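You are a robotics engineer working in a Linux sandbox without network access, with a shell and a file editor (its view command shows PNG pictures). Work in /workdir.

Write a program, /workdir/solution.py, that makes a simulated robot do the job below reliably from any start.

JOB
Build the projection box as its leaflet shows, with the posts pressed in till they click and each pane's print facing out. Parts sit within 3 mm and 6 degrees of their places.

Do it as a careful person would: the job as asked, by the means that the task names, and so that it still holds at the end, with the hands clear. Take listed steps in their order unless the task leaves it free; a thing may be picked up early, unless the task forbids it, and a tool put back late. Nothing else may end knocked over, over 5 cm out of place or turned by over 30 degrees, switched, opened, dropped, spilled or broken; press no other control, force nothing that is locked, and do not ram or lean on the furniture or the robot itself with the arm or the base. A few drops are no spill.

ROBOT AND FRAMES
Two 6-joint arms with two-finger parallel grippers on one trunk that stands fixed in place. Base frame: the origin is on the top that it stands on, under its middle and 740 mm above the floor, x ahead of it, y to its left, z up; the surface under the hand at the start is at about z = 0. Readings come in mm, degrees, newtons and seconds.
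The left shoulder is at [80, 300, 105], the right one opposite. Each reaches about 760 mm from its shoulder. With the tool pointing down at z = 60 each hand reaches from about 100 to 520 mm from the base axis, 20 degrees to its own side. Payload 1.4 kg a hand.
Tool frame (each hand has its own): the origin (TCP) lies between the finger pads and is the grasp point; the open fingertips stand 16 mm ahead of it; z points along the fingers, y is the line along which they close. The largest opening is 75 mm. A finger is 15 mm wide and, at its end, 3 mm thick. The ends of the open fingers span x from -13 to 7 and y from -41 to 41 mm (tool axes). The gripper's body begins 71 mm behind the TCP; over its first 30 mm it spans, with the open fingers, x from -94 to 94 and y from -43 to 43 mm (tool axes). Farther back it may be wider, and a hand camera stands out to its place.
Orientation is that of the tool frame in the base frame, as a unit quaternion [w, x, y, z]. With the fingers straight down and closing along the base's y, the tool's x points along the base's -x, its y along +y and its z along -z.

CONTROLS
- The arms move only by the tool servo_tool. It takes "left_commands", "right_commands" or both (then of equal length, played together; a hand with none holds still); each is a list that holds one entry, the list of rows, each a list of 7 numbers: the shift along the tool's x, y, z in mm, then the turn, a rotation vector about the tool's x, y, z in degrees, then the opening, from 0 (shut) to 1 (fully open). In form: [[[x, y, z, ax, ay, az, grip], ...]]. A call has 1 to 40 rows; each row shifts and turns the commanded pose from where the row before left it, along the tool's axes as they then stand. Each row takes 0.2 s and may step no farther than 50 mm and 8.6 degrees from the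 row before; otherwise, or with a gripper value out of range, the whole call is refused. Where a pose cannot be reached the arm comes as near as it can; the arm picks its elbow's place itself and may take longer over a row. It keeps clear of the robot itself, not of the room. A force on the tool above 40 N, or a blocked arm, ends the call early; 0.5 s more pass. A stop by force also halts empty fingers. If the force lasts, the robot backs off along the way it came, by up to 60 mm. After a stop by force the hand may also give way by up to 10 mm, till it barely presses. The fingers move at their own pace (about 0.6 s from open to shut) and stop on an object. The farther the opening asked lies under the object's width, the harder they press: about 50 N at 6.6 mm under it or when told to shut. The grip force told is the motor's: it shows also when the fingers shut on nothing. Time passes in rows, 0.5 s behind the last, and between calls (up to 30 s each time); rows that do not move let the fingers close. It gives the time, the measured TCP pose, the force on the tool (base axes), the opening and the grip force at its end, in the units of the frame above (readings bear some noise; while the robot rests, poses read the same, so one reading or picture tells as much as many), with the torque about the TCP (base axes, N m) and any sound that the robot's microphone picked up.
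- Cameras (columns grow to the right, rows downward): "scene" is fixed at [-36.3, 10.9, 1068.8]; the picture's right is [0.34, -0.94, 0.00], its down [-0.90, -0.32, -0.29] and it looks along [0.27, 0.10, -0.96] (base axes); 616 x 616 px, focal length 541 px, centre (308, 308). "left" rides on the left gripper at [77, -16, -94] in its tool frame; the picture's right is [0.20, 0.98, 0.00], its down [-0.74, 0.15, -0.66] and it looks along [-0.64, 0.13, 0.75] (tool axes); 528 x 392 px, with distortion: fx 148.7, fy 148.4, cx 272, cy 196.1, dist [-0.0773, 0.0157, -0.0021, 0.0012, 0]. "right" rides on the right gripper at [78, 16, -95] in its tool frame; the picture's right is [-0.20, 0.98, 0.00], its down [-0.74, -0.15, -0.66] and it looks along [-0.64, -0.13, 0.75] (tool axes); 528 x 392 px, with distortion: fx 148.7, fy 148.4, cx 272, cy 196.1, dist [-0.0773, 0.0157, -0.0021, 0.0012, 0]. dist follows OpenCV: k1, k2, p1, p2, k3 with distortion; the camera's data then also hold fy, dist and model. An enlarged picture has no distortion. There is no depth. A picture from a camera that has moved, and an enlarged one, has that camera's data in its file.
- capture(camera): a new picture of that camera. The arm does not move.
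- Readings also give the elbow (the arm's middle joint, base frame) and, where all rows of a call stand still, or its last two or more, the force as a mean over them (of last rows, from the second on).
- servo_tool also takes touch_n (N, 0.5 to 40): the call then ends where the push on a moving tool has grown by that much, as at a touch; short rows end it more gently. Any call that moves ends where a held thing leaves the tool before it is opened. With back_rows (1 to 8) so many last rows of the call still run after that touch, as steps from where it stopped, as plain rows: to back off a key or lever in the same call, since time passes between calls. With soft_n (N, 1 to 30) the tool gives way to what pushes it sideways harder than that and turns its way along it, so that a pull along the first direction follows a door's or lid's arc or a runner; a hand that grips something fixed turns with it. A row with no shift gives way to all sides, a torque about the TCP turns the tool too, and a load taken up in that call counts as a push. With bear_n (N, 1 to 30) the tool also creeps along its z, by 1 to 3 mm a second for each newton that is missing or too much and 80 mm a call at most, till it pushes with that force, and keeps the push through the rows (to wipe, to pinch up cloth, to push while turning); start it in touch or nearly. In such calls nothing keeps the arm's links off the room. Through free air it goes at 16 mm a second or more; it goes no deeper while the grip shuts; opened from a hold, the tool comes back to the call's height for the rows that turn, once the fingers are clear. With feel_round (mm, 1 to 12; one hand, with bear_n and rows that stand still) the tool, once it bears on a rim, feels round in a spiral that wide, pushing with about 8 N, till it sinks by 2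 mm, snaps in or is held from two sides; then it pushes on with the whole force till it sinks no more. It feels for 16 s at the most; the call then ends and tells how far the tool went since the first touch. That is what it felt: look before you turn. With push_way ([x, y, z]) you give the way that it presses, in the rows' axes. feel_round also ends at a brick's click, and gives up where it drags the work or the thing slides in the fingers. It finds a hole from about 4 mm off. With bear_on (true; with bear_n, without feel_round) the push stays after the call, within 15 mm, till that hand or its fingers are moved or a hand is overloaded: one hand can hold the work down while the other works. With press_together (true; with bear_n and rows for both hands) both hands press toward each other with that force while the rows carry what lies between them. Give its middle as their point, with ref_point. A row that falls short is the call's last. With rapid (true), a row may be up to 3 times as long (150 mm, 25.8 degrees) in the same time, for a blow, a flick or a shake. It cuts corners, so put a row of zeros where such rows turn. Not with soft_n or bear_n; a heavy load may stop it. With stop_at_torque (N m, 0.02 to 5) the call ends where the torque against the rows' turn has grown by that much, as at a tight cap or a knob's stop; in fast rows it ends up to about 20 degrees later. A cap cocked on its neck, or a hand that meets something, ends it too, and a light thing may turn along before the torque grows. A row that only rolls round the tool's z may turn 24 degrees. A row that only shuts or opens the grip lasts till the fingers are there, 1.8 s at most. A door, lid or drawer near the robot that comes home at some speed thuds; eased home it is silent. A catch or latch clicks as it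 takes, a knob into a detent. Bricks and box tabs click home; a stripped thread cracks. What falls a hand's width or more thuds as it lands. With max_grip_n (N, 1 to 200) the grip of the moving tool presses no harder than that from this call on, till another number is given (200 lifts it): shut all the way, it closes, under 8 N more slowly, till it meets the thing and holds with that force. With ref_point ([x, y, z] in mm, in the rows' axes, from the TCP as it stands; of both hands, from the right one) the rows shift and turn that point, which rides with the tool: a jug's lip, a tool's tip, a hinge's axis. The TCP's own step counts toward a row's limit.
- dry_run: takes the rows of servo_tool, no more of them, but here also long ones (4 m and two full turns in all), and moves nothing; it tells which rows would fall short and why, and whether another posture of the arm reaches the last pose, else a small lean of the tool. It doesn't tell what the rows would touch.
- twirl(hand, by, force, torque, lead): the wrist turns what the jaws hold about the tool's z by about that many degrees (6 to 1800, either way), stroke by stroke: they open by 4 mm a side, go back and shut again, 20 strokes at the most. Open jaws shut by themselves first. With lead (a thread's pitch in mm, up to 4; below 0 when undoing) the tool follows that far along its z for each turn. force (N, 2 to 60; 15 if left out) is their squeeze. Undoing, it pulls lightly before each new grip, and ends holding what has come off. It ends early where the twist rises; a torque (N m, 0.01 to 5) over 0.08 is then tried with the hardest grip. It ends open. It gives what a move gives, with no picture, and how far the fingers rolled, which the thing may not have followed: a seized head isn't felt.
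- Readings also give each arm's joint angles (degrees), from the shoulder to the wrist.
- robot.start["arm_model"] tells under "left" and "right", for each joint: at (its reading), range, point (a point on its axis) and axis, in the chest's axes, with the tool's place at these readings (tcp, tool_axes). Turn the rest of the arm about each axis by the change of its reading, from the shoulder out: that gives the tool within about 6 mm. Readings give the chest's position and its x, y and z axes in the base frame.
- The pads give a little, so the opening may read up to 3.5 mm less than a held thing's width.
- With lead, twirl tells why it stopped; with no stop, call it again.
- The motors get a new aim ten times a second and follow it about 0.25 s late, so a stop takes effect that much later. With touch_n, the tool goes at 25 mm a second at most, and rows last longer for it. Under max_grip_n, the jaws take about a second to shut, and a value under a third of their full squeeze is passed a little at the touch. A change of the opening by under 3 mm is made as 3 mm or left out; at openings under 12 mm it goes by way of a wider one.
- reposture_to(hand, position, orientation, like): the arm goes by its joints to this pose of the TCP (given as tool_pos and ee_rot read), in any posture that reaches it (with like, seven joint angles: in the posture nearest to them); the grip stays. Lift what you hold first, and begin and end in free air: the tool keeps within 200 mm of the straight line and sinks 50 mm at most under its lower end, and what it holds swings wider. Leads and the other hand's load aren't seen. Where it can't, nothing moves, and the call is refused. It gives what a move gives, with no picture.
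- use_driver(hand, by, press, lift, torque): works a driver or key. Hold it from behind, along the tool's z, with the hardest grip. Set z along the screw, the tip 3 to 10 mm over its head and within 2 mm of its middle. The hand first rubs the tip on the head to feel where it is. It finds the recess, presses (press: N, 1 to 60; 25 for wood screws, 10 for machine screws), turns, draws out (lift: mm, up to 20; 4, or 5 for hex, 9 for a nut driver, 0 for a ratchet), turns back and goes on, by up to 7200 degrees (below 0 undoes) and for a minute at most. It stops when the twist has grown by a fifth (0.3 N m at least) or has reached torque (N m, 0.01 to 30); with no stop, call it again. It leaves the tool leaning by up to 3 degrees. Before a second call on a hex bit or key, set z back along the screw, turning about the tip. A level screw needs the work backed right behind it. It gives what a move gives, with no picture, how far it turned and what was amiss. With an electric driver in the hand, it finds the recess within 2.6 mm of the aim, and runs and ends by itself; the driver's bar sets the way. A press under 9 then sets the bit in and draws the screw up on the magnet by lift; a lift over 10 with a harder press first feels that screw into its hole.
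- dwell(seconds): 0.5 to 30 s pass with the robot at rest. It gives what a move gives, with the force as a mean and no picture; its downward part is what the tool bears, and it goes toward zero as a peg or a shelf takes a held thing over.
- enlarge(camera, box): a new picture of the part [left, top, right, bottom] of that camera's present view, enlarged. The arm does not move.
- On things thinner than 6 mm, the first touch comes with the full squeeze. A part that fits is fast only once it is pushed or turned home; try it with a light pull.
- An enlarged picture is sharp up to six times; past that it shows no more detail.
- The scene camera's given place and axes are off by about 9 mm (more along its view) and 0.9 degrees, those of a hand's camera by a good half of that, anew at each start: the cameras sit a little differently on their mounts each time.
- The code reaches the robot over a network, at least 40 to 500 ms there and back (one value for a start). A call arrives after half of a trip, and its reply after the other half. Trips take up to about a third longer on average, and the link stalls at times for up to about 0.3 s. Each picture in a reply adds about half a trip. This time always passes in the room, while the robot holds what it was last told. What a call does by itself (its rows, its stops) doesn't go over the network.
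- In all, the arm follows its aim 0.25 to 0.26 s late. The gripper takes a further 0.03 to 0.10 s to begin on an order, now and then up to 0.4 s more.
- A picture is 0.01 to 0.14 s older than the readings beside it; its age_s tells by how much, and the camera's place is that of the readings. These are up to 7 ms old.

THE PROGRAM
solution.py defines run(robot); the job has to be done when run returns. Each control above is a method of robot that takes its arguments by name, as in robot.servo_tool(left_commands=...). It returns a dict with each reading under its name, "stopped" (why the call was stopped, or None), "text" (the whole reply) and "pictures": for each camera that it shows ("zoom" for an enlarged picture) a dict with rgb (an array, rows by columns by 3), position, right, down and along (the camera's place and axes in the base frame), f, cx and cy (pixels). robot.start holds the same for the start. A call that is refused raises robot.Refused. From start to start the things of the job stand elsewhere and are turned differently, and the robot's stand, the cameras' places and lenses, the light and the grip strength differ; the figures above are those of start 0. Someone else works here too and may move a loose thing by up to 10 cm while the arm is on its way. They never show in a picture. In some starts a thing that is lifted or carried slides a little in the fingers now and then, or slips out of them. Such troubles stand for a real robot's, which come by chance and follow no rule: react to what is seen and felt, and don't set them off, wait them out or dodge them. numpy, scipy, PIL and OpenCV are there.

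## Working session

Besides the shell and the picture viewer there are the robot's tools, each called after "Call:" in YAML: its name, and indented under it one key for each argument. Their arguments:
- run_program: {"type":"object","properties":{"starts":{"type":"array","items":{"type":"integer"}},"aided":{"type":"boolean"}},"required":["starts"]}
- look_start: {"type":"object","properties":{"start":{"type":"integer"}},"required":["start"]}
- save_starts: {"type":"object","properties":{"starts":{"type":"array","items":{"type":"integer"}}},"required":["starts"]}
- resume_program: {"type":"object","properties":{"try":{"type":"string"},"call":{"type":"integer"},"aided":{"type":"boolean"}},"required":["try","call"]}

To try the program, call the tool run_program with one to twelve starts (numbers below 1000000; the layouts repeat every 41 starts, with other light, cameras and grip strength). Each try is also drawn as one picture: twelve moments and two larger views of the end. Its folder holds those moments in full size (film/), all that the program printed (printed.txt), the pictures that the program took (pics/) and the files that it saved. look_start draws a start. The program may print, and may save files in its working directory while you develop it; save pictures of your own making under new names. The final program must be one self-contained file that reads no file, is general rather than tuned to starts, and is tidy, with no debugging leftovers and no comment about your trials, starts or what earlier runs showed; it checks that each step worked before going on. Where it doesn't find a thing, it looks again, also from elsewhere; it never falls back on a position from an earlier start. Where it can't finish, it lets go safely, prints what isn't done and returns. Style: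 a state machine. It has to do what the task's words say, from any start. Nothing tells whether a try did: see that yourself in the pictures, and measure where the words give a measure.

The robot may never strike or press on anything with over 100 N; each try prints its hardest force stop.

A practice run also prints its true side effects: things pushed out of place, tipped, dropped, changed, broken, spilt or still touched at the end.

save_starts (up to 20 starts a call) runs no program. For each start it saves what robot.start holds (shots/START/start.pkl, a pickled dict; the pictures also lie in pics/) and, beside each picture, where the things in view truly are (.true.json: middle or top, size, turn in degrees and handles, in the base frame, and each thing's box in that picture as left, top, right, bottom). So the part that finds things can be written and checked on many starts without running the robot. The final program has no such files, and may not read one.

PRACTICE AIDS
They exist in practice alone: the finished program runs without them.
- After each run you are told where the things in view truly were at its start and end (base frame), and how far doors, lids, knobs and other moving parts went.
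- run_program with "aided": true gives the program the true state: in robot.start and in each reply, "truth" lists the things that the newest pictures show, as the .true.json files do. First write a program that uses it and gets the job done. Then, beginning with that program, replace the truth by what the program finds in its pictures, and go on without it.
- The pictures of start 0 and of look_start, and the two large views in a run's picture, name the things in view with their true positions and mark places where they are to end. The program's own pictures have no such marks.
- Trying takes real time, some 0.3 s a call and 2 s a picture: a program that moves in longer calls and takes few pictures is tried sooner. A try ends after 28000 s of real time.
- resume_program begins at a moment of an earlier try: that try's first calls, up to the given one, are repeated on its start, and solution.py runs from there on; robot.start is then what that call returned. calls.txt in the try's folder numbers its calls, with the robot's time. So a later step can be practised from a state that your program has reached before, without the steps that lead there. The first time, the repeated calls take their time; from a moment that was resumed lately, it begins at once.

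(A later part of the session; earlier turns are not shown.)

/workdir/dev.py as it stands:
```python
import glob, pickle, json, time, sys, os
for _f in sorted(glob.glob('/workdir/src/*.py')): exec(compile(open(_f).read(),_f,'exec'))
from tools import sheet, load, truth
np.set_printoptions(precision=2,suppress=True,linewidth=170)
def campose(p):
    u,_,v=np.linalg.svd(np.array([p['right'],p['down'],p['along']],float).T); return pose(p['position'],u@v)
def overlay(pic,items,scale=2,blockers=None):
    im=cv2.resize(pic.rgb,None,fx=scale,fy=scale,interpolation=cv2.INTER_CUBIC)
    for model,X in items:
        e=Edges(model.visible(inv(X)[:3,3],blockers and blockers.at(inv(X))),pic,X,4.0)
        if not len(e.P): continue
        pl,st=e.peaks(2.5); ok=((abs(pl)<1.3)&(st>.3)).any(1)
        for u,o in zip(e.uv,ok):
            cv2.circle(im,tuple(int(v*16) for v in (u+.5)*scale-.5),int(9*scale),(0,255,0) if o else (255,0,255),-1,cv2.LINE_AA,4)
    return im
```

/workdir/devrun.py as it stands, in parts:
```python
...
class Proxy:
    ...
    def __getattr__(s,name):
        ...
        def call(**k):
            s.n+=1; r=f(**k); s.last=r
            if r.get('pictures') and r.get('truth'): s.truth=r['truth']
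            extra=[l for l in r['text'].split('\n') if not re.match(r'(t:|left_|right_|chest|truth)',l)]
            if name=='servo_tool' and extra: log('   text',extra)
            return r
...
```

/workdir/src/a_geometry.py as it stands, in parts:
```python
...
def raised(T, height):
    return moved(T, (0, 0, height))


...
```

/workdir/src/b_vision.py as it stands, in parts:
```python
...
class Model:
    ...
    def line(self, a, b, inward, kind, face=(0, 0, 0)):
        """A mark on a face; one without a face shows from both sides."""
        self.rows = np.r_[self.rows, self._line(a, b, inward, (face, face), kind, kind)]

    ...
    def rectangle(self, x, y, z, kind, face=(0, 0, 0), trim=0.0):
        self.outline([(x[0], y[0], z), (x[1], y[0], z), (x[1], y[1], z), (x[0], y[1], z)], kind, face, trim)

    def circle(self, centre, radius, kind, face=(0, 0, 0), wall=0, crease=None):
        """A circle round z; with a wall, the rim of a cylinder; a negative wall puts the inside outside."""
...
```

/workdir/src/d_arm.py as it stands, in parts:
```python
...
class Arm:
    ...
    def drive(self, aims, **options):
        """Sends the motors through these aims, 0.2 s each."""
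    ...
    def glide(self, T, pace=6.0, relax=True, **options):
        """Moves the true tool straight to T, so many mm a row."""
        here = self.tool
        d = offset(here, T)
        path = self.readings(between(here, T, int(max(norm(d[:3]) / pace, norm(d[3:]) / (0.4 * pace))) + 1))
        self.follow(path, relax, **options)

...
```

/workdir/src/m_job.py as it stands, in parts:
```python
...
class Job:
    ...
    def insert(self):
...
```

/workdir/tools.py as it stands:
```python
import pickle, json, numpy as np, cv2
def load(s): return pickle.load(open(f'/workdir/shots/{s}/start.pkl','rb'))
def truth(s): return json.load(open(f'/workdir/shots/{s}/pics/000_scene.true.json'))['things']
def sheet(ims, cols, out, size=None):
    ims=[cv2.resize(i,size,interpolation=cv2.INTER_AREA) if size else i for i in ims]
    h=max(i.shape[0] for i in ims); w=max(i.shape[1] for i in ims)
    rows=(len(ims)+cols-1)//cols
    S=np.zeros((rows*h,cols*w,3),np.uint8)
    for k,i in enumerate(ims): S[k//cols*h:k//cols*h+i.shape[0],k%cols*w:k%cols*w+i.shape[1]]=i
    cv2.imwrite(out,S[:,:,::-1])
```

```bash
cd /workdir; cut -c1-170 runs/029_start2/log.txt
```

```text
  0    0.0 STATE start (real 0 s)
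  1    2.7    text ["left joints allow a turn about the tool's z of: [120.0, -120.0]"]
  2    6.0    text ["left joints allow a turn about the tool's z of: [130.0, -130.0]"]
  3    8.3    text ["right joints allow a turn about the tool's z of: [120.0, -120.0]"]
  4   11.8    text ["right joints allow a turn about the tool's z of: [130.0, -130.0]"]
  4   11.8 STATE survey (real 8 s)
  4   11.8 STATE calibrate (real 8 s)
  5   15.9    text ["left joints allow a turn about the tool's z of: [190.0, -60.0]"]
  6    0.0   fit001 base_in l  share 0.98 n 382 moved [  4.7  18.8 -16.5  -1.   -3.2  -5.4] d 315 1.0s
  7   23.0    text ["left joints allow a turn about the tool's z of: [70.0, -170.0]"]
  8    0.0   fit002 base_in l  share 1.00 n 334 moved [ 22.9 -12.4  -6.4   0.3   0.1  -0.1] d 264 0.7s
  9   29.0    text ["left joints allow a turn about the tool's z of: [60.0, -220.0]"]
 10    0.0   fit003 base_in l  share 0.99 n 355 moved [ 2.9 -3.2 -1.9 -0.5 -1.1  0.1] d 375 0.4s
 11   35.0    text ["left joints allow a turn about the tool's z of: [140.0, -110.0]"]
 12    0.0   fit004 base_in l  share 0.99 n 288 moved [-1.   2.   0.8 -0.1  0.2 -0.1] d 206 0.5s
 13   41.5    text ["left joints allow a turn about the tool's z of: [240.0, -10.0]"]
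 14    0.0   fit005 base_in l  share 0.99 n 435 moved [-0.   1.6 -1.   0.3 -0.1 -0.2] d 263 0.6s
 15   46.3    text ["left joints allow a turn about the tool's z of: [230.0, -20.0]"]
 16    0.0   fit006 base_in l  share 1.00 n 392 moved [-0.7  0.3 -0.6 -0.  -0.1 -0.1] d 282 0.5s
 17   52.6    text ["left joints allow a turn about the tool's z of: [130.0, -130.0]"]
 18   56.2    text ["right joints allow a turn about the tool's z of: [110.0, -140.0]"]
 19    0.0   fit007 base_in r  share 1.00 n 244 moved [  7.4  22.4 -19.3   8.6  -0.9  -0.8] d 376 0.7s
 20   64.1    text ["right joints allow a turn about the tool's z of: [230.0, -10.0]"]
 21    0.0   fit008 base_in r  share 0.99 n 359 moved [-13.8  -7.4   2.9   0.8   0.5  -0.6] d 363 0.5s
 22   73.8    text ["right joints allow a turn about the tool's z of: [40.0, -190.0]"]
 23   74.9    text ["right joints allow a turn about the tool's z of: [40.0, -190.0]"]
 24    0.0   fit009 base_in r  share 1.00 n 295 moved [-0.2 -2.   1.2  0.1 -0.1 -0.1] d 287 0.3s
 25   79.2    text ["right joints allow a turn about the tool's z of: [10.0, -230.0]"]
 26    0.0   fit010 base_in r  share 0.97 n 321 moved [-0.2 -3.7  1.3  0.2 -0.1 -0.2] d 242 0.6s
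 27   88.4    text ["right joints allow a turn about the tool's z of: [170.0, -70.0]"]
 28    0.0   fit011 base_in r  share 0.98 n 434 moved [ 0.8  2.2 -0.7  0.3  0.2  0.3] d 283 0.5s
 29   94.3    text ["right joints allow a turn about the tool's z of: [90.0, -150.0]"]
 30    0.0   fit012 base_in r  share 0.99 n 375 moved [ 2.5  6.6  2.1  0.1 -0.2  0.2] d 293 0.7s
 31  100.2    text ["right joints allow a turn about the tool's z of: [130.0, -130.0]"]
 31  100.2 STATE choose (real 85 s)
 31  100.2   plan block ([('l', 59)], 0.5)
 31  100.2 STATE pick (real 85 s)
 32  104.4    text ["left joints allow a turn about the tool's z of: [70.0, -170.0]"]
 33    0.0   fit013 sight l block share 0.93 n 438 moved [-3.7 10.3 -0.6 -0.1 13.1  1.9] d 203 0.4s
 34  107.2    text ["left joints allow a turn about the tool's z of: [60.0, -180.0]"]
 35  109.0    text ["left joints allow a turn about the tool's z of: [60.0, -180.0]"]
 36  110.9    text ["left joints allow a turn about the tool's z of: [60.0, -180.0]"]
 37  112.0    text ["left joints allow a turn about the tool's z of: [60.0, -180.0]"]
 38  113.0    text ["left joints allow a turn about the tool's z of: [60.0, -180.0]"]
 39  114.2    text ["left joints allow a turn about the tool's z of: [60.0, -180.0]"]
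 40  115.7    text ["left joints allow a turn about the tool's z of: [60.0, -180.0]"]
 40  115.7   fingers left 0.0 31.5 [0. 0. 0.]
 41  119.0    text ["left joints allow a turn about the tool's z of: [60.0, -180.0]"]
 42    0.0   fit014 in_hand l block share 0.95 n 370 moved [-1.5  0.6  0.8 -0.   0.4 -0.1] d 155 0.3s
 42    0.0 STATE carry (real 104 s)
 42    0.0   plan block ([('l', 59)], 0.3)
 43  128.4    text ["left joints allow a turn about the tool's z of: [170.0, -80.0]"]
 44    0.0   fit015 base_in l  share 1.00 n 350 moved [-1.3  1.   0.8  0.1  0.1 -0. ] d 200 0.4s
 44    0.0   fit016 in_hand l block share 0.99 n 181 moved [ 0.  -0.2 -0.1  0.   0.2 -0. ] d 155 0.2s
 44    0.0   arrive  gaps [ 1.8 -1.7 32.2] rot [-0.3  0.1  0.2] F [-1.  1. -2.] w 31.5
 45  135.8    text ["right joints allow a turn about the tool's z of: [200.0, -30.0]"]
 45  135.8 STATE align (real 126 s)
 46  138.6    text ["left joints allow a turn about the tool's z of: [50.0, -80.0]"]
 46  138.6   rehearse  gaps [ 0.1 -1.2 19.4] rot [-0.1  0.2  0.3] F [0. 1. 2.] w 31.5
 47  139.7    text ["left joints allow a turn about the tool's z of: [50.0, -80.0]"]
 49    0.0   fit017 base_in l  share 1.00 n 381 moved [-0.4  0.2 -0.   0.1  0.  -0. ] d 189 0.6s
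 49    0.0   fit018 over_base l block share 0.95 n 433 moved [ 0.6  0.2  0.5 -0.2 -0.5  0.2] d 155 0.2s
 49    0.0   over_base left [ 0.8 -1.4 20. ] [-0.4 -0.3  0.5] sig [0.2 0.6 1.  0.3 0.3 0.3]
 51    0.0   fit019 base_in r  share 0.95 n 359 moved [ 0.4  4.7  0.9  0.   0.  -0.1] d 275 0.7s
 51    0.0   fit020 over_base r block share 0.88 n 504 moved [ 2.2  1.1  0.2  0.  -0.9  0. ] d 259 0.2s
 51    0.0   over_base right [ 2.4 -0.6 19.7] [-0.1 -0.7  0.4] sig [1.5 0.8 0.8 0.3 0.3 0.3]
 51    0.0   gauge  gaps [ 0.9 -1.1 20.6] rot [-0.3 -0.5  0.5] F [-0.  0. -0.] w 31.5
 52  145.5    text ["left joints allow a turn about the tool's z of: [50.0, -80.0]"]
 52  145.5   rehearse  gaps [ 0.4  0.7 20. ] rot [ 0.1 -0.3 -0.3] F [-0.  0. -0.] w 31.5
 52  145.5 STATE insert (real 143 s)
 53  148.6    text ["left joints allow a turn about the tool's z of: [50.0, -80.0]"]
 53  148.6   peck False gaps [ 0.9  1.4 11.9] rot [ 0.1 -0.2 -0.2] F [ 4. -1.  8.] w 31.5
 53  148.6 STATE align (real 146 s)
 54  151.3    text ["left joints allow a turn about the tool's z of: [50.0, -80.0]"]
 54  151.3   rehearse  gaps [ 0.1  0.4 19.1] rot [-0.2  0.   0.2] F [ 1. -0.  1.] w 31.5
 55  152.4    text ["left joints allow a turn about the tool's z of: [50.0, -80.0]"]
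 57    0.0   fit021 base_in l  share 1.00 n 385 moved [-0.6  0.5 -0.   0.1  0.  -0.1] d 188 0.6s
 57    0.0   fit022 over_base l block share 0.95 n 428 moved [ 0.2 -0.5 -0.3 -0.1  0.2  0.1] d 155 0.2s
 57    0.0   over_base left [ 0.4 -0.2 18.5] [-0.3  0.2  0.3] sig [0.2 0.6 1.  0.3 0.3 0.3]
 59    0.0   fit023 base_in r  share 0.97 n 366 moved [-0.   4.9  0.6  0.1  0.1 -0.1] d 275 0.5s
 59    0.0   fit024 over_base r block share 0.90 n 513 moved [ 1.9  0.5 -0.8  0.  -0.2 -0.3] d 260 0.2s
 59    0.0   over_base right [ 2.1  0.9 18. ] [-0.1 -0.2 -0. ] sig [1.5 0.8 0.8 0.3 0.3 0.3]
 59    0.0   gauge  gaps [ 0.4  0.1 18.8] rot [-0.2  0.   0.2] F [-0.  0. -1.] w 31.5
 60  158.1    text ["left joints allow a turn about the tool's z of: [50.0, -80.0]"]
 60  158.1   rehearse  gaps [ 0.1  1.3 21.6] rot [ 0.1 -0.2 -0. ] F [0. 0. 1.] w 31.5
 60  158.1 STATE insert (real 161 s)
 61  161.0    text ["left joints allow a turn about the tool's z of: [50.0, -80.0]"]
 61  161.0   peck True gaps [0.  0.4 5.6] rot [ 0.   0.2 -0.2] F [1. 1. 1.] w 31.5
 62  162.4    text ["left joints allow a turn about the tool's z of: [50.0, -80.0]"]
 62  162.4   lower  gaps [0.1 0.5 0.6] rot [-0.1  0.3 -0.2] F [0. 0. 0.] w 31.5
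 62  162.4 STATE press (real 167 s)
 63  164.1    text ["left joints allow a turn about the tool's z of: [40.0, -80.0]"]
 63  164.1   press left 6 [286.1 127.1  18.1] [ 1. -1. 11.] False
 64  165.2    text ["left joints allow a turn about the tool's z of: [50.0, -80.0]"]
 64  165.2   press False gaps [0.3 0.4 0.8] rot [-0.2  0.3 -0.3] F [ 2. -1.  2.] w 31.5
 66    0.0   fit025 base_in l  share 1.00 n 362 moved [-0.5  0.5 -0.   0.1 -0.  -0.1] d 171 0.7s
 66    0.0   fit026 over_base l block share 0.96 n 420 moved [-0.2 -0.3 -0.4  0.   0.2  0.2] d 155 0.2s
 66    0.0   over_base left [0.1 0.2 0.4] [-0.2  0.5 -0.1] sig [0.2 0.6 1.  0.3 0.3 0.3]
 68    0.0   fit027 base_in r  share 0.94 n 405 moved [-0.5  5.   0.4  0.1  0.2 -0.2] d 275 0.6s
 68    0.0   fit028 over_base r block share 0.92 n 517 moved [ 1.   0.3 -0.6 -0.  -0.3 -0.2] d 267 0.2s
 68    0.0   over_base right [1.2 0.7 0.3] [-0.3 -0.  -0.5] sig [1.5 0.8 0.9 0.3 0.3 0.3]
 68    0.0 STATE release (real 177 s)
 69  169.8    text ["left joints allow a turn about the tool's z of: [50.0, -80.0]"]
 69  169.8   fingers left 46.0 46.4 [ 1. -1.  0.]
 70  172.9    text ["left joints allow a turn about the tool's z of: [50.0, -80.0]"]
 70  172.9 STATE choose (real 182 s)
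 70  172.9   plan boss ([('l', 55)], 0.8)
 70  172.9 STATE pick (real 183 s)
 71  179.7    text ["right joints allow a turn about the tool's z of: [130.0, -130.0]"]
 72  185.9    text ["left joints allow a turn about the tool's z of: [160.0, -100.0]"]
 73    0.0   fit029 sight l boss share 0.84 n 153 moved [ 3.  -2.1  1.4  0.7 -0.8  0.1] d 172 0.3s
 74  187.8    text ["left joints allow a turn about the tool's z of: [150.0, -100.0]"]
 75  189.3    text ["left joints allow a turn about the tool's z of: [150.0, -100.0]"]
 76  190.9    text ["left joints allow a turn about the tool's z of: [150.0, -100.0]"]
 77  192.0    text ["left joints allow a turn about the tool's z of: [150.0, -100.0]"]
 78  193.1    text ["left joints allow a turn about the tool's z of: [150.0, -100.0]"]
 79  194.7    text ["left joints allow a turn about the tool's z of: [150.0, -100.0]"]
 79  194.7   fingers left 0.0 26.7 [-1. -1. -0.]
 80  198.0    text ["left joints allow a turn about the tool's z of: [150.0, -100.0]"]
 81    0.0   fit030 in_hand l boss share 0.82 n 146 moved [-1.   0.2 -0.5 -0.4  0.1 -0. ] d 139 0.2s
 81    0.0 STATE carry (real 205 s)
 81    0.0   plan boss ([('l', 55)], 0.8)
 82  208.0    text ["left joints allow a turn about the tool's z of: [80.0, -160.0]"]
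 83    0.0   fit031 base_in l  share 0.99 n 599 moved [ 0.2  0.2  0.1 -0.   0.1 -0.1] d 208 0.6s
 83    0.0   fit032 in_hand l boss share 0.74 n 62 moved [ 0.4  0.4  1.1 -0.9  1.9  0. ] d 138 0.1s
 83    0.0   arrive  gaps [ 3.   1.1 42.5] rot [0.5 2.1 0.2] F [-1.  1. -1.] w 26.7
 84  213.1    text ["right joints allow a turn about the tool's z of: [90.0, -160.0]"]
 84  213.1 STATE align (real 226 s)
 85  215.8    text ["left joints allow a turn about the tool's z of: [80.0, -160.0]"]
 85  215.8   rehearse  gaps [-1.1  1.  25.2] rot [0.1 0.3 0.2] F [0. 1. 1.] w 26.7
 86  217.0    text ["left joints allow a turn about the tool's z of: [80.0, -160.0]"]
 88    0.0   fit033 base_in l  share 0.98 n 775 moved [ 0.3  0.5 -0.3 -0.   0.  -0.2] d 192 0.6s
 88    0.0   fit034 over_base l boss share 0.59 n 169 moved [ 0.2 -0.3  0.9  0.2  0.1  0. ] d 138 0.1s
 88    0.0   over_base left [-0.7  0.6 26.3] [  0.1   0.3 -29.8] sig [0.5 0.5 1.1 0.6 0.5 2.1]
 90    0.0   fit035 base_in r  share 0.92 n 1264 moved [-0.6  0.9 -0.9 -0.3  0.6 -0. ] d 358 1.0s
 90    0.0   fit036 over_base r boss share 0.57 n 125 moved [-1.3 -0.6 -1.3  0.5 -0.   0. ] d 319 0.1s
 90    0.0   over_base right [-2.2  1.1 24.1] [  0.5   0.1 -29.8] sig [3.4 1.3 1.5 0.9 1.  2.1]
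 90    0.0   gauge  gaps [-2.   0.7 24. ] rot [0.5 0.1 0.2] F [-1.  1.  0.] w 26.7
 91  223.2    text ["left joints allow a turn about the tool's z of: [80.0, -160.0]"]
 91  223.2   rehearse  gaps [-0.5 -1.  26.6] rot [-0.3  0.3 -0.4] F [0. 1. 2.] w 26.7
 91  223.2 STATE insert (real 243 s)
 92  226.1    text ["left joints allow a turn about the tool's z of: [80.0, -160.0]"]
 92  226.1   peck False gaps [ 0.8 -0.2 17.6] rot [ 0.1 -0.1  0.1] F [ 2. -1.  8.] w 26.7
 92  226.1 STATE align (real 247 s)
 93  228.9    text ["left joints allow a turn about the tool's z of: [80.0, -160.0]"]
 93  228.9   rehearse  gaps [ 0.6 -0.7 27. ] rot [0.1 0.  0.2] F [1. 0. 1.] w 26.7
 94  230.0    text ["left joints allow a turn about the tool's z of: [80.0, -160.0]"]
 96    0.0   fit037 base_in l  share 0.98 n 764 moved [ 0.3  0.2 -0.3  0.1  0.1 -0.1] d 196 0.7s
 96    0.0   fit038 over_base l boss share 0.56 n 171 moved [ 0.7  1.1  2.1 -0.1 -0.5  0. ] d 138 0.1s
 96    0.0   over_base left [ 1.9 -0.2 29.2] [ -0.1  -0.5 -29.9] sig [0.6 0.5 1.  0.6 0.6 2.1]
 98    0.0   fit039 base_in r  share 0.90 n 1275 moved [-1.1  0.3 -0.1 -0.3  0.6 -0.1] d 358 1.1s
 98    0.0   fit040 over_base r boss share 0.66 n 119 moved [ 0.3  0.4 -0.   0.2 -1.   0. ] d 321 0.1s
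 98    0.0   over_base right [ 1.2 -0.6 27.1] [  0.   -1.1 -29.9] sig [3.4 1.3 1.5 0.8 1.  2.1]
 98    0.0   gauge  gaps [ 1.1 -0.4 27.3] rot [-0.2 -0.6  0.1] F [-0.  2.  0.] w 26.7
 99  236.1    text ["left joints allow a turn about the tool's z of: [80.0, -160.0]"]
 99  236.1   rehearse  gaps [-1.   1.4 26.3] rot [-0.2 -0.  -0.2] F [1. 1. 2.] w 26.7
 99  236.1 STATE insert (real 263 s)
100  239.1    text ["left joints allow a turn about the tool's z of: [80.0, -160.0]"]
100  239.1   peck False gaps [ 4.6 -7.7 28.7] rot [-2.5 -0.3 -0.5] F [ 3. -2. 15.] w 26.7
100  239.1 STATE align (real 267 s)
101  241.8    text ["left joints allow a turn about the tool's z of: [80.0, -160.0]"]
101  241.8   rehearse  gaps [ 1.8 -1.1 25.7] rot [ 0.2 -0.   0.2] F [-0.  2.  2.] w 26.5
102  242.9    text ["left joints allow a turn about the tool's z of: [80.0, -160.0]"]
104    0.0   fit041 base_in l  share 0.97 n 758 moved [ 0.1  0.4 -0.3  0.1  0.1 -0. ] d 194 0.7s
104    0.0   fit042 over_base l boss share 0.46 n 199 moved [ 0.9 -1.1  1.4  1.2 -4.2 -0. ] d 139 0.1s
104    0.0   over_base left [ 2.2 -2.7 27.4] [  0.2  -4.4 -29.8] sig [0.7 0.5 1.2 0.6 0.6 2.1]
106    0.0   fit043 base_in r  share 0.92 n 1267 moved [-1.3 -0.   0.3 -0.4  0.5 -0.1] d 358 1.2s
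106    0.0   fit044 over_base r boss share 0.39 n 119 moved [ 0.6  1.5 -0.2  2.8 -1.6  0. ] d 322 0.1s
106    0.0   over_base right None
106    0.0   gauge  gaps [ 3.5 -3.  27.4] rot [-0.9 -4.2  0.2] F [ 0.  1. -1.] w 26.5
107  249.0    text ["left joints allow a turn about the tool's z of: [80.0, -160.0]"]
107  249.0   rehearse  gaps [ 0.   0.7 26.9] rot [-0.2  0.3 -0.3] F [1. 0. 2.] w 26.5
107  249.0 STATE insert (real 284 s)
108  252.0    text ["left joints allow a turn about the tool's z of: [80.0, -160.0]"]
108  252.0   peck False gaps [ 1.  -7.2 26.8] rot [-2.  -0.  -0.3] F [ 3. -2. 14.] w 26.5
108  252.0 STATE align (real 289 s)
109  254.7    text ["left joints allow a turn about the tool's z of: [80.0, -160.0]"]
109  254.7   rehearse  gaps [ 4.7 -8.6 46.9] rot [-3.  -0.4 -0. ] F [ 3.  0. 16.] w 26.5
110  255.8    text ["left joints allow a turn about the tool's z of: [80.0, -160.0]"]
112    0.0   fit045 base_in l  share 0.89 n 805 moved [-0.6  0.5 -0.2  0.1  0.3 -0. ] d 212 0.9s
112    0.0   fit046 over_base l boss share 0.32 n 192 moved [ 3.5  1.6  1.6 -1.9 -1.1 -0. ] d 135 0.1s
112    0.0   over_base left None
114    0.0   fit047 base_in r  share 0.91 n 1355 moved [-1.3 -0.7  0.5 -0.3  0.6  0.2] d 358 1.0s
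114    0.0   fit048 over_base r boss share 0.24 n 117 moved [ 0.7  3.7 -2.9 -0.4 -0.3 -0. ] d 323 0.1s
114    0.0   over_base right None
114    0.0 Traceback (most recent call last):
  File "/workdir/devrun.py", line 84, in run
    try: state=job.step(state) if hasattr(job,'step') and not CFG.get('raw') else getattr(job,state)()
                                                                                  ~~~~~~~~~~~~~~~~~~^^
  File "/workdir/src/m_job.py", line 77, in align
    self.mounting.gauge()
    ~~~~~~~~~~~~~~~~~~~^^
  File "/workdir/devrun.py", line 36, in new
    r=old(self,*a,**k); log('  '+name,*say(self,r,*a)); return r
  File "/workdir/src/j_mount.py", line 72, in gauge
    self.hold = inv(self.arm.tool) @ self.cell.calibration.base() @ self.measure()
                                                                    ~~~~~~~~~~~~^^
  File "/workdir/src/j_mount.py", line 67, in measure
    raise Lost("the " + self.thing.name + " does not show over the base")
dev.Lost: the boss does not show over the base
```

```bash
cd /workdir; sed -i "s/(t:|left_|right_|chest|truth)/(t:|left_|right_|chest|truth|\\\\w+ joints allow)/; s/s.n+=1; r=f(\*\*k); s.last=r/s.n+=1; r=f(**k); s.last=r if 't' in r else s.last/" devrun.py; cat > tmp/fs.py <<'E'
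import sys,cv2,glob,numpy as np
sys.path.insert(0,'/workdir')
from tools import sheet
d=glob.glob('/workdir/runs/%03d_*'%int(sys.argv[1]))[0]; ims=[]
for k in sys.argv[2:]:
    im=cv2.imread(d+'/fits/%03d.jpg'%int(k.rstrip('ab')))[:,:,::-1]
    parts=[im[:,i:i+792] for i in range(0,im.shape[1],792)]
    ims+=parts[:1] if k.endswith('a') else parts[-1:] if k.endswith('b') else parts
sheet(ims,2 if len(ims)<=4 else 3,'/workdir/tmp/v.png',(720,535) if len(ims)<=4 else (528,392))
E
python3 tmp/fs.py 29 34 36 42b 46b
```

```text
(no output)
```

View /workdir/tmp/v.png

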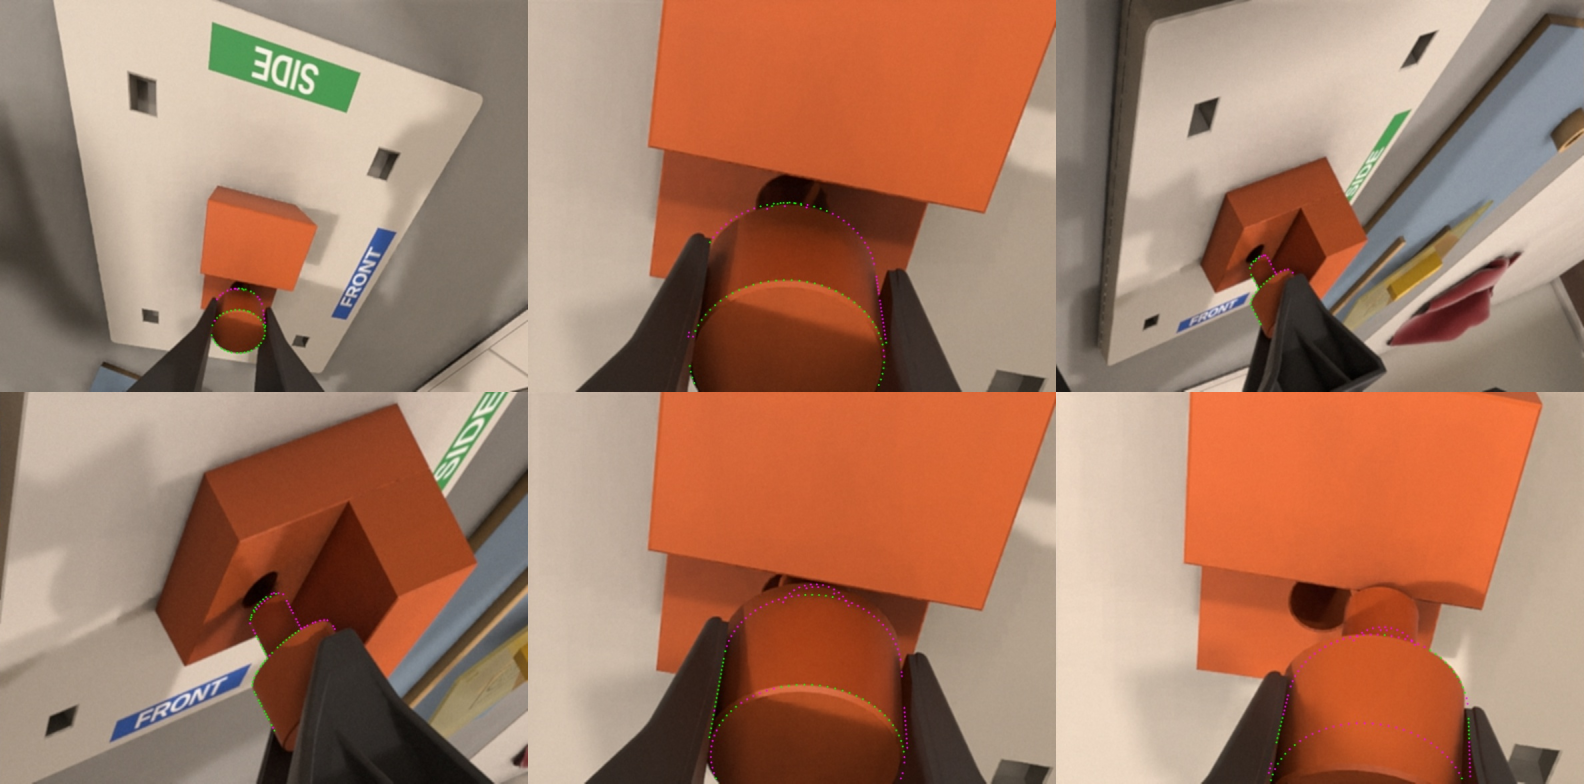

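```bash
cd /workdir; ls runs/029_start2/ck; cat > tmp/x1.py <<'E'
def xp(job):
    a=job.mounting.arm; a.glide(raised(a.tool,15)); q0=a.q.copy(); rng=np.random.default_rng(0); D=[]
    for k in range(270):
        form=k%3; on=rng.random(6)<0.45
        sg=np.where(abs(a.q-q0)>0.7,np.sign(q0-a.q),rng.choice((-1,1),6))
        amp=on*sg*(FRICTION_LAG+rng.uniform(0,1,6)*(1.4,0.9,0.9)[form]); q=a.q.copy(); lag=a.aim-q
        rest=q+0.3*amp
        a.drive([[q+amp,rest],[q+amp]*3+[rest],[q+.5*amp,q+.75*amp,q+amp,q+amp,rest]][form])
        D.append((form,amp,lag,a.q-q))
    pickle.dump(D,open('/workdir/tmp/nudge.pkl','wb'))
Job.xp=xp
E
echo '{"resume":"029_start2/ck/45_align.pkl","patch":"exec(open(\"/workdir/tmp/x1.py\").read(),globals())","state":"xp"}' > tmp/cfg.json
```

```text
0_start.pkl
100_align.pkl
107_insert.pkl
108_align.pkl
31_choose.pkl
31_pick.pkl
42_carry.pkl
45_align.pkl
4_calibrate.pkl
4_survey.pkl
52_insert.pkl
53_align.pkl
60_insert.pkl
62_press.pkl
68_release.pkl
70_choose.pkl
70_pick.pkl
81_carry.pkl
84_align.pkl
91_insert.pkl
92_align.pkl
99_insert.pkl
```

Call:
resume_program:
  try: "029_start2"
  call: 45

```text
start 2: the program ran to its end; ended at 530 s after 271 calls; force stops 0; side effects: views step is still touched; picture: runs/030_start2/film.png
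truly, at the start (base frame, mm): projection base middle [281.0, 103.0, 15.0], turned 101.0 degrees; orange step block middle [197.0, 561.0, 35.0], turned 108.0 degrees; orange round boss middle [203.0, 419.0, 28.0], turned -135.0 degrees; blue pane middle [298.0, -206.0, 57.0], turned -101.0 degrees; green pane middle [381.0, -223.0, 57.0], turned -101.0 degrees; yellow pane middle [425.0, 476.0, 25.0], turned 126.0 degrees; grooved post middle [227.0, -110.0, 70.0], turned -101.0 degrees; grooved post middle [215.0, -169.0, 70.0], turned -101.0 degrees; grooved post middle [203.0, -228.0, 70.0], turned -101.0 degrees; grooved post middle [191.0, -287.0, 70.0], turned -101.0 degrees; parts board middle [322.0, -221.0, 14.0], turned -101.0 degrees; parts board middle [356.0, 425.0, 13.0], turned -90.0 degrees; projection box leaflet middle [626.0, 110.0, 133.0], turned -90.0 degrees
truly, at the end (base frame, mm): projection base middle [281.0, 103.0, 15.0], turned 101.0 degrees; orange step block middle [283.0, 115.0, 82.0], turned 102.0 degrees; orange round boss middle [203.0, 419.0, 28.0], turned -135.0 degrees; blue pane middle [298.0, -206.0, 57.0], turned -101.0 degrees; green pane middle [381.0, -223.0, 57.0], turned -101.0 degrees; yellow pane middle [425.0, 476.0, 25.0], turned 126.0 degrees; grooved post middle [227.0, -110.0, 70.0], turned -101.0 degrees; grooved post middle [215.0, -169.0, 70.0], turned -101.0 degrees; grooved post middle [203.0, -228.0, 70.0], turned -101.0 degrees; grooved post middle [191.0, -287.0, 70.0], turned -101.0 degrees; projection box leaflet middle [626.0, 110.0, 133.0], turned -90.0 degrees; parts board middle [322.0, -221.0, 14.0], turned -101.0 degrees; parts board middle [356.0, 425.0, 13.0], turned -90.0 degrees
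```

```bash
cd /workdir; cat > tmp/plot.py <<'E'
import numpy as np, cv2
def scatter(series,xr,yr,title='',size=(260,220)):
    im=np.full((size[1],size[0],3),255,np.uint8); f=lambda x,y:(int((x-xr[0])/(xr[1]-xr[0])*size[0]),int(size[1]-(y-yr[0])/(yr[1]-yr[0])*size[1]))
    for x in np.arange(np.ceil(xr[0]*2)/2,xr[1],.5): cv2.line(im,f(x,yr[0]),f(x,yr[1]),(150,)*3 if x==0 else (225,)*3)
    for y in np.arange(np.ceil(yr[0]*2)/2,yr[1],.5): cv2.line(im,f(xr[0],y),f(xr[1],y),(150,)*3 if y==0 else (225,)*3)
    for (xs,ys),c in zip(series,[(255,0,0),(0,0,255),(0,150,0),(0,0,0)]):
        for x,y in zip(xs,ys): cv2.circle(im,f(x,y),2,c,-1)
    cv2.putText(im,title,(4,14),0,.45,(0,0,0)); cv2.rectangle(im,(0,0),(size[0]-1,size[1]-1),(0,0,0)); return im
E
python3 - <<'E'
import sys; sys.path[:0]=['/workdir','/workdir/tmp']
from plot import *; from tools import sheet; import pickle
D=pickle.load(open('/workdir/tmp/nudge.pkl','rb'))
form=np.array([d[0] for d in D]); amp,lag,dq=(np.array([d[i] for d in D]) for i in (1,2,3))
ims=[]
for f in range(3):
    for j in range(6):
        m=form==f
        ims.append(scatter([(amp[m&(amp[:,j]>0),j],dq[m&(amp[:,j]>0),j]),(-amp[m&(amp[:,j]<0),j],-dq[m&(amp[:,j]<0),j]),(abs(lag[m&(amp[:,j]==0),j])*.3,abs(dq[m&(amp[:,j]==0),j]))],(-.1,2.4),(-.2,1.6),'form %d J%d'%(f,j+1)))
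sheet(ims,6,'/workdir/tmp/v.png')
E
```

```text
(no output)
```

View /workdir/tmp/v.png

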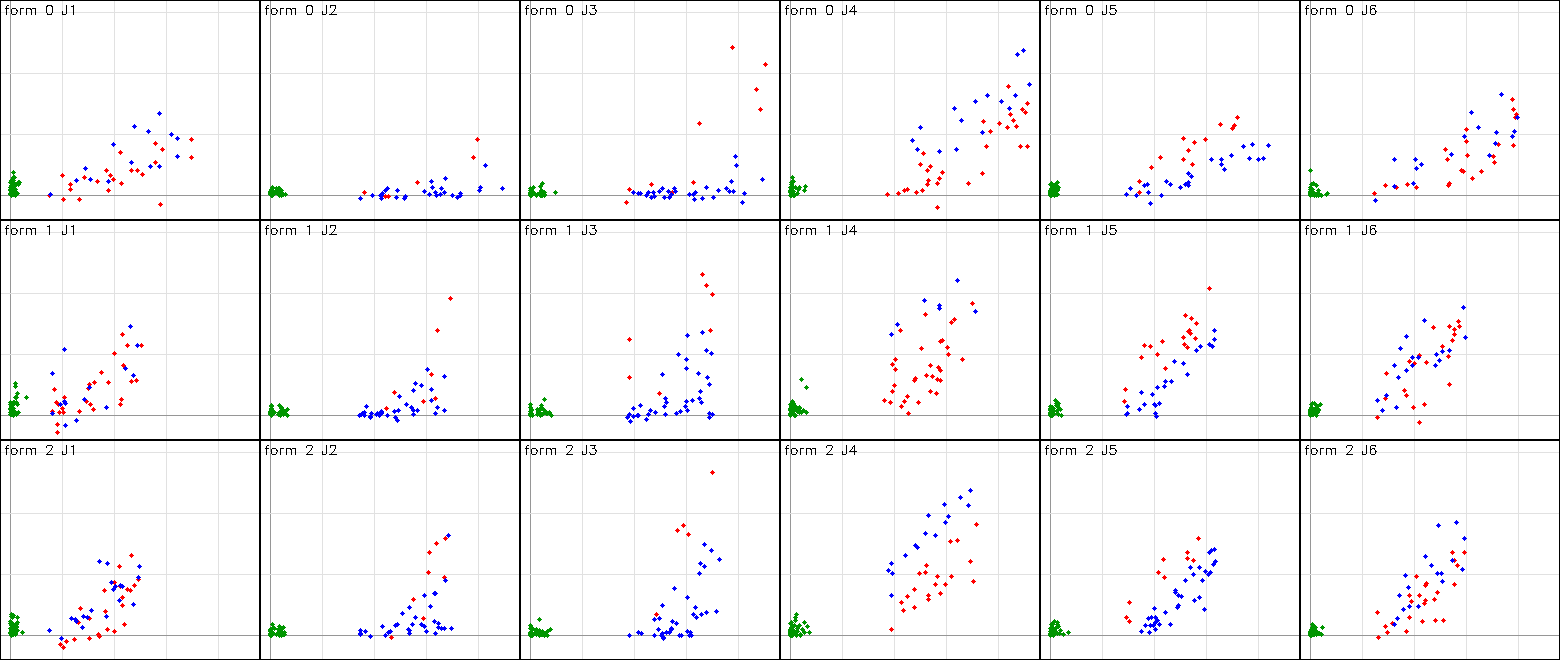

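```bash
cd /workdir; python3 - <<'E'
import numpy as np, pickle
np.set_printoptions(precision=2,suppress=True,linewidth=170)
D=pickle.load(open('/workdir/tmp/nudge.pkl','rb'))
form=np.array([d[0] for d in D]); amp,lag,dq=(np.array([d[i] for d in D]) for i in (1,2,3))
for f in (0,1):
  for j in range(6):
    m=(form==f)&(amp[:,j]!=0); s=np.sign(amp[m,j]); y=dq[m,j]*s
    A=np.c_[abs(amp[m,j]),np.ones(m.sum()),s,lag[m,j]*s]; c=np.linalg.lstsq(A,y,rcond=None)[0]
    print(f,j+1,'gain %.2f thr %.2f asym %.2f lag %.2f sd %.2f'%(c[0],-c[1]/c[0],c[2],c[3],(y-A@c).std()))
for j in range(6):
    m=amp[:,j]==0; A=np.c_[np.delete(dq[m],j,1),lag[m,j],np.ones(m.sum())]; c=np.linalg.lstsq(A,dq[m,j],rcond=None)[0]
    print('idle',j+1,dq[m,j].std().round(3),c,(dq[m,j]-A@c).std().round(3), 'lag1 corr',np.corrcoef(dq[1:,j][m[1:]&m[:-1]],dq[:-1,j][m[1:]&m[:-1]])[0,1].round(2))
E
```

```text
0 1 gain 0.25 thr 0.05 asym -0.05 lag -0.37 sd 0.11
0 2 gain 0.14 thr 0.78 asym 0.06 lag -0.07 sd 0.07
0 3 gain 0.29 thr 0.74 asym 0.24 lag 0.28 sd 0.17
0 4 gain 0.53 thr 0.77 asym -0.16 lag 0.02 sd 0.14
0 5 gain 0.35 thr 0.59 asym 0.11 lag 0.02 sd 0.07
0 6 gain 0.39 thr 0.57 asym -0.06 lag 0.54 sd 0.12
1 1 gain 0.47 thr 0.28 asym 0.00 lag -0.68 sd 0.14
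1 2 gain 0.32 thr 0.70 asym 0.11 lag 0.07 sd 0.13
1 3 gain 0.47 thr 0.48 asym 0.25 lag -0.13 sd 0.19
1 4 gain 0.56 thr 0.17 asym -0.20 lag -0.32 sd 0.17
1 5 gain 0.76 thr 0.59 asym 0.15 lag 0.02 sd 0.09
1 6 gain 0.74 thr 0.50 asym -0.04 lag -0.10 sd 0.16
idle 1 0.08 [-0.04  0.    0.01  0.03  0.03 -0.22 -0.01] 0.074 lag1 corr -0.11
idle 2 0.032 [ 0.02 -0.01 -0.01  0.01  0.   -0.04  0.01] 0.031 lag1 corr -0.37
idle 3 0.033 [-0.04 -0.04 -0.   -0.   -0.02 -0.01  0.01] 0.031 lag1 corr -0.42
idle 4 0.058 [ 0.    0.06  0.03  0.01 -0.01 -0.08 -0.02] 0.054 lag1 corr -0.0
idle 5 0.044 [ 0.01 -0.02 -0.02 -0.01  0.   -0.09  0.01] 0.042 lag1 corr -0.34
idle 6 0.041 [-0.01 -0.03 -0.   -0.01  0.   -0.07 -0.  ] 0.04 lag1 corr -0.35
```

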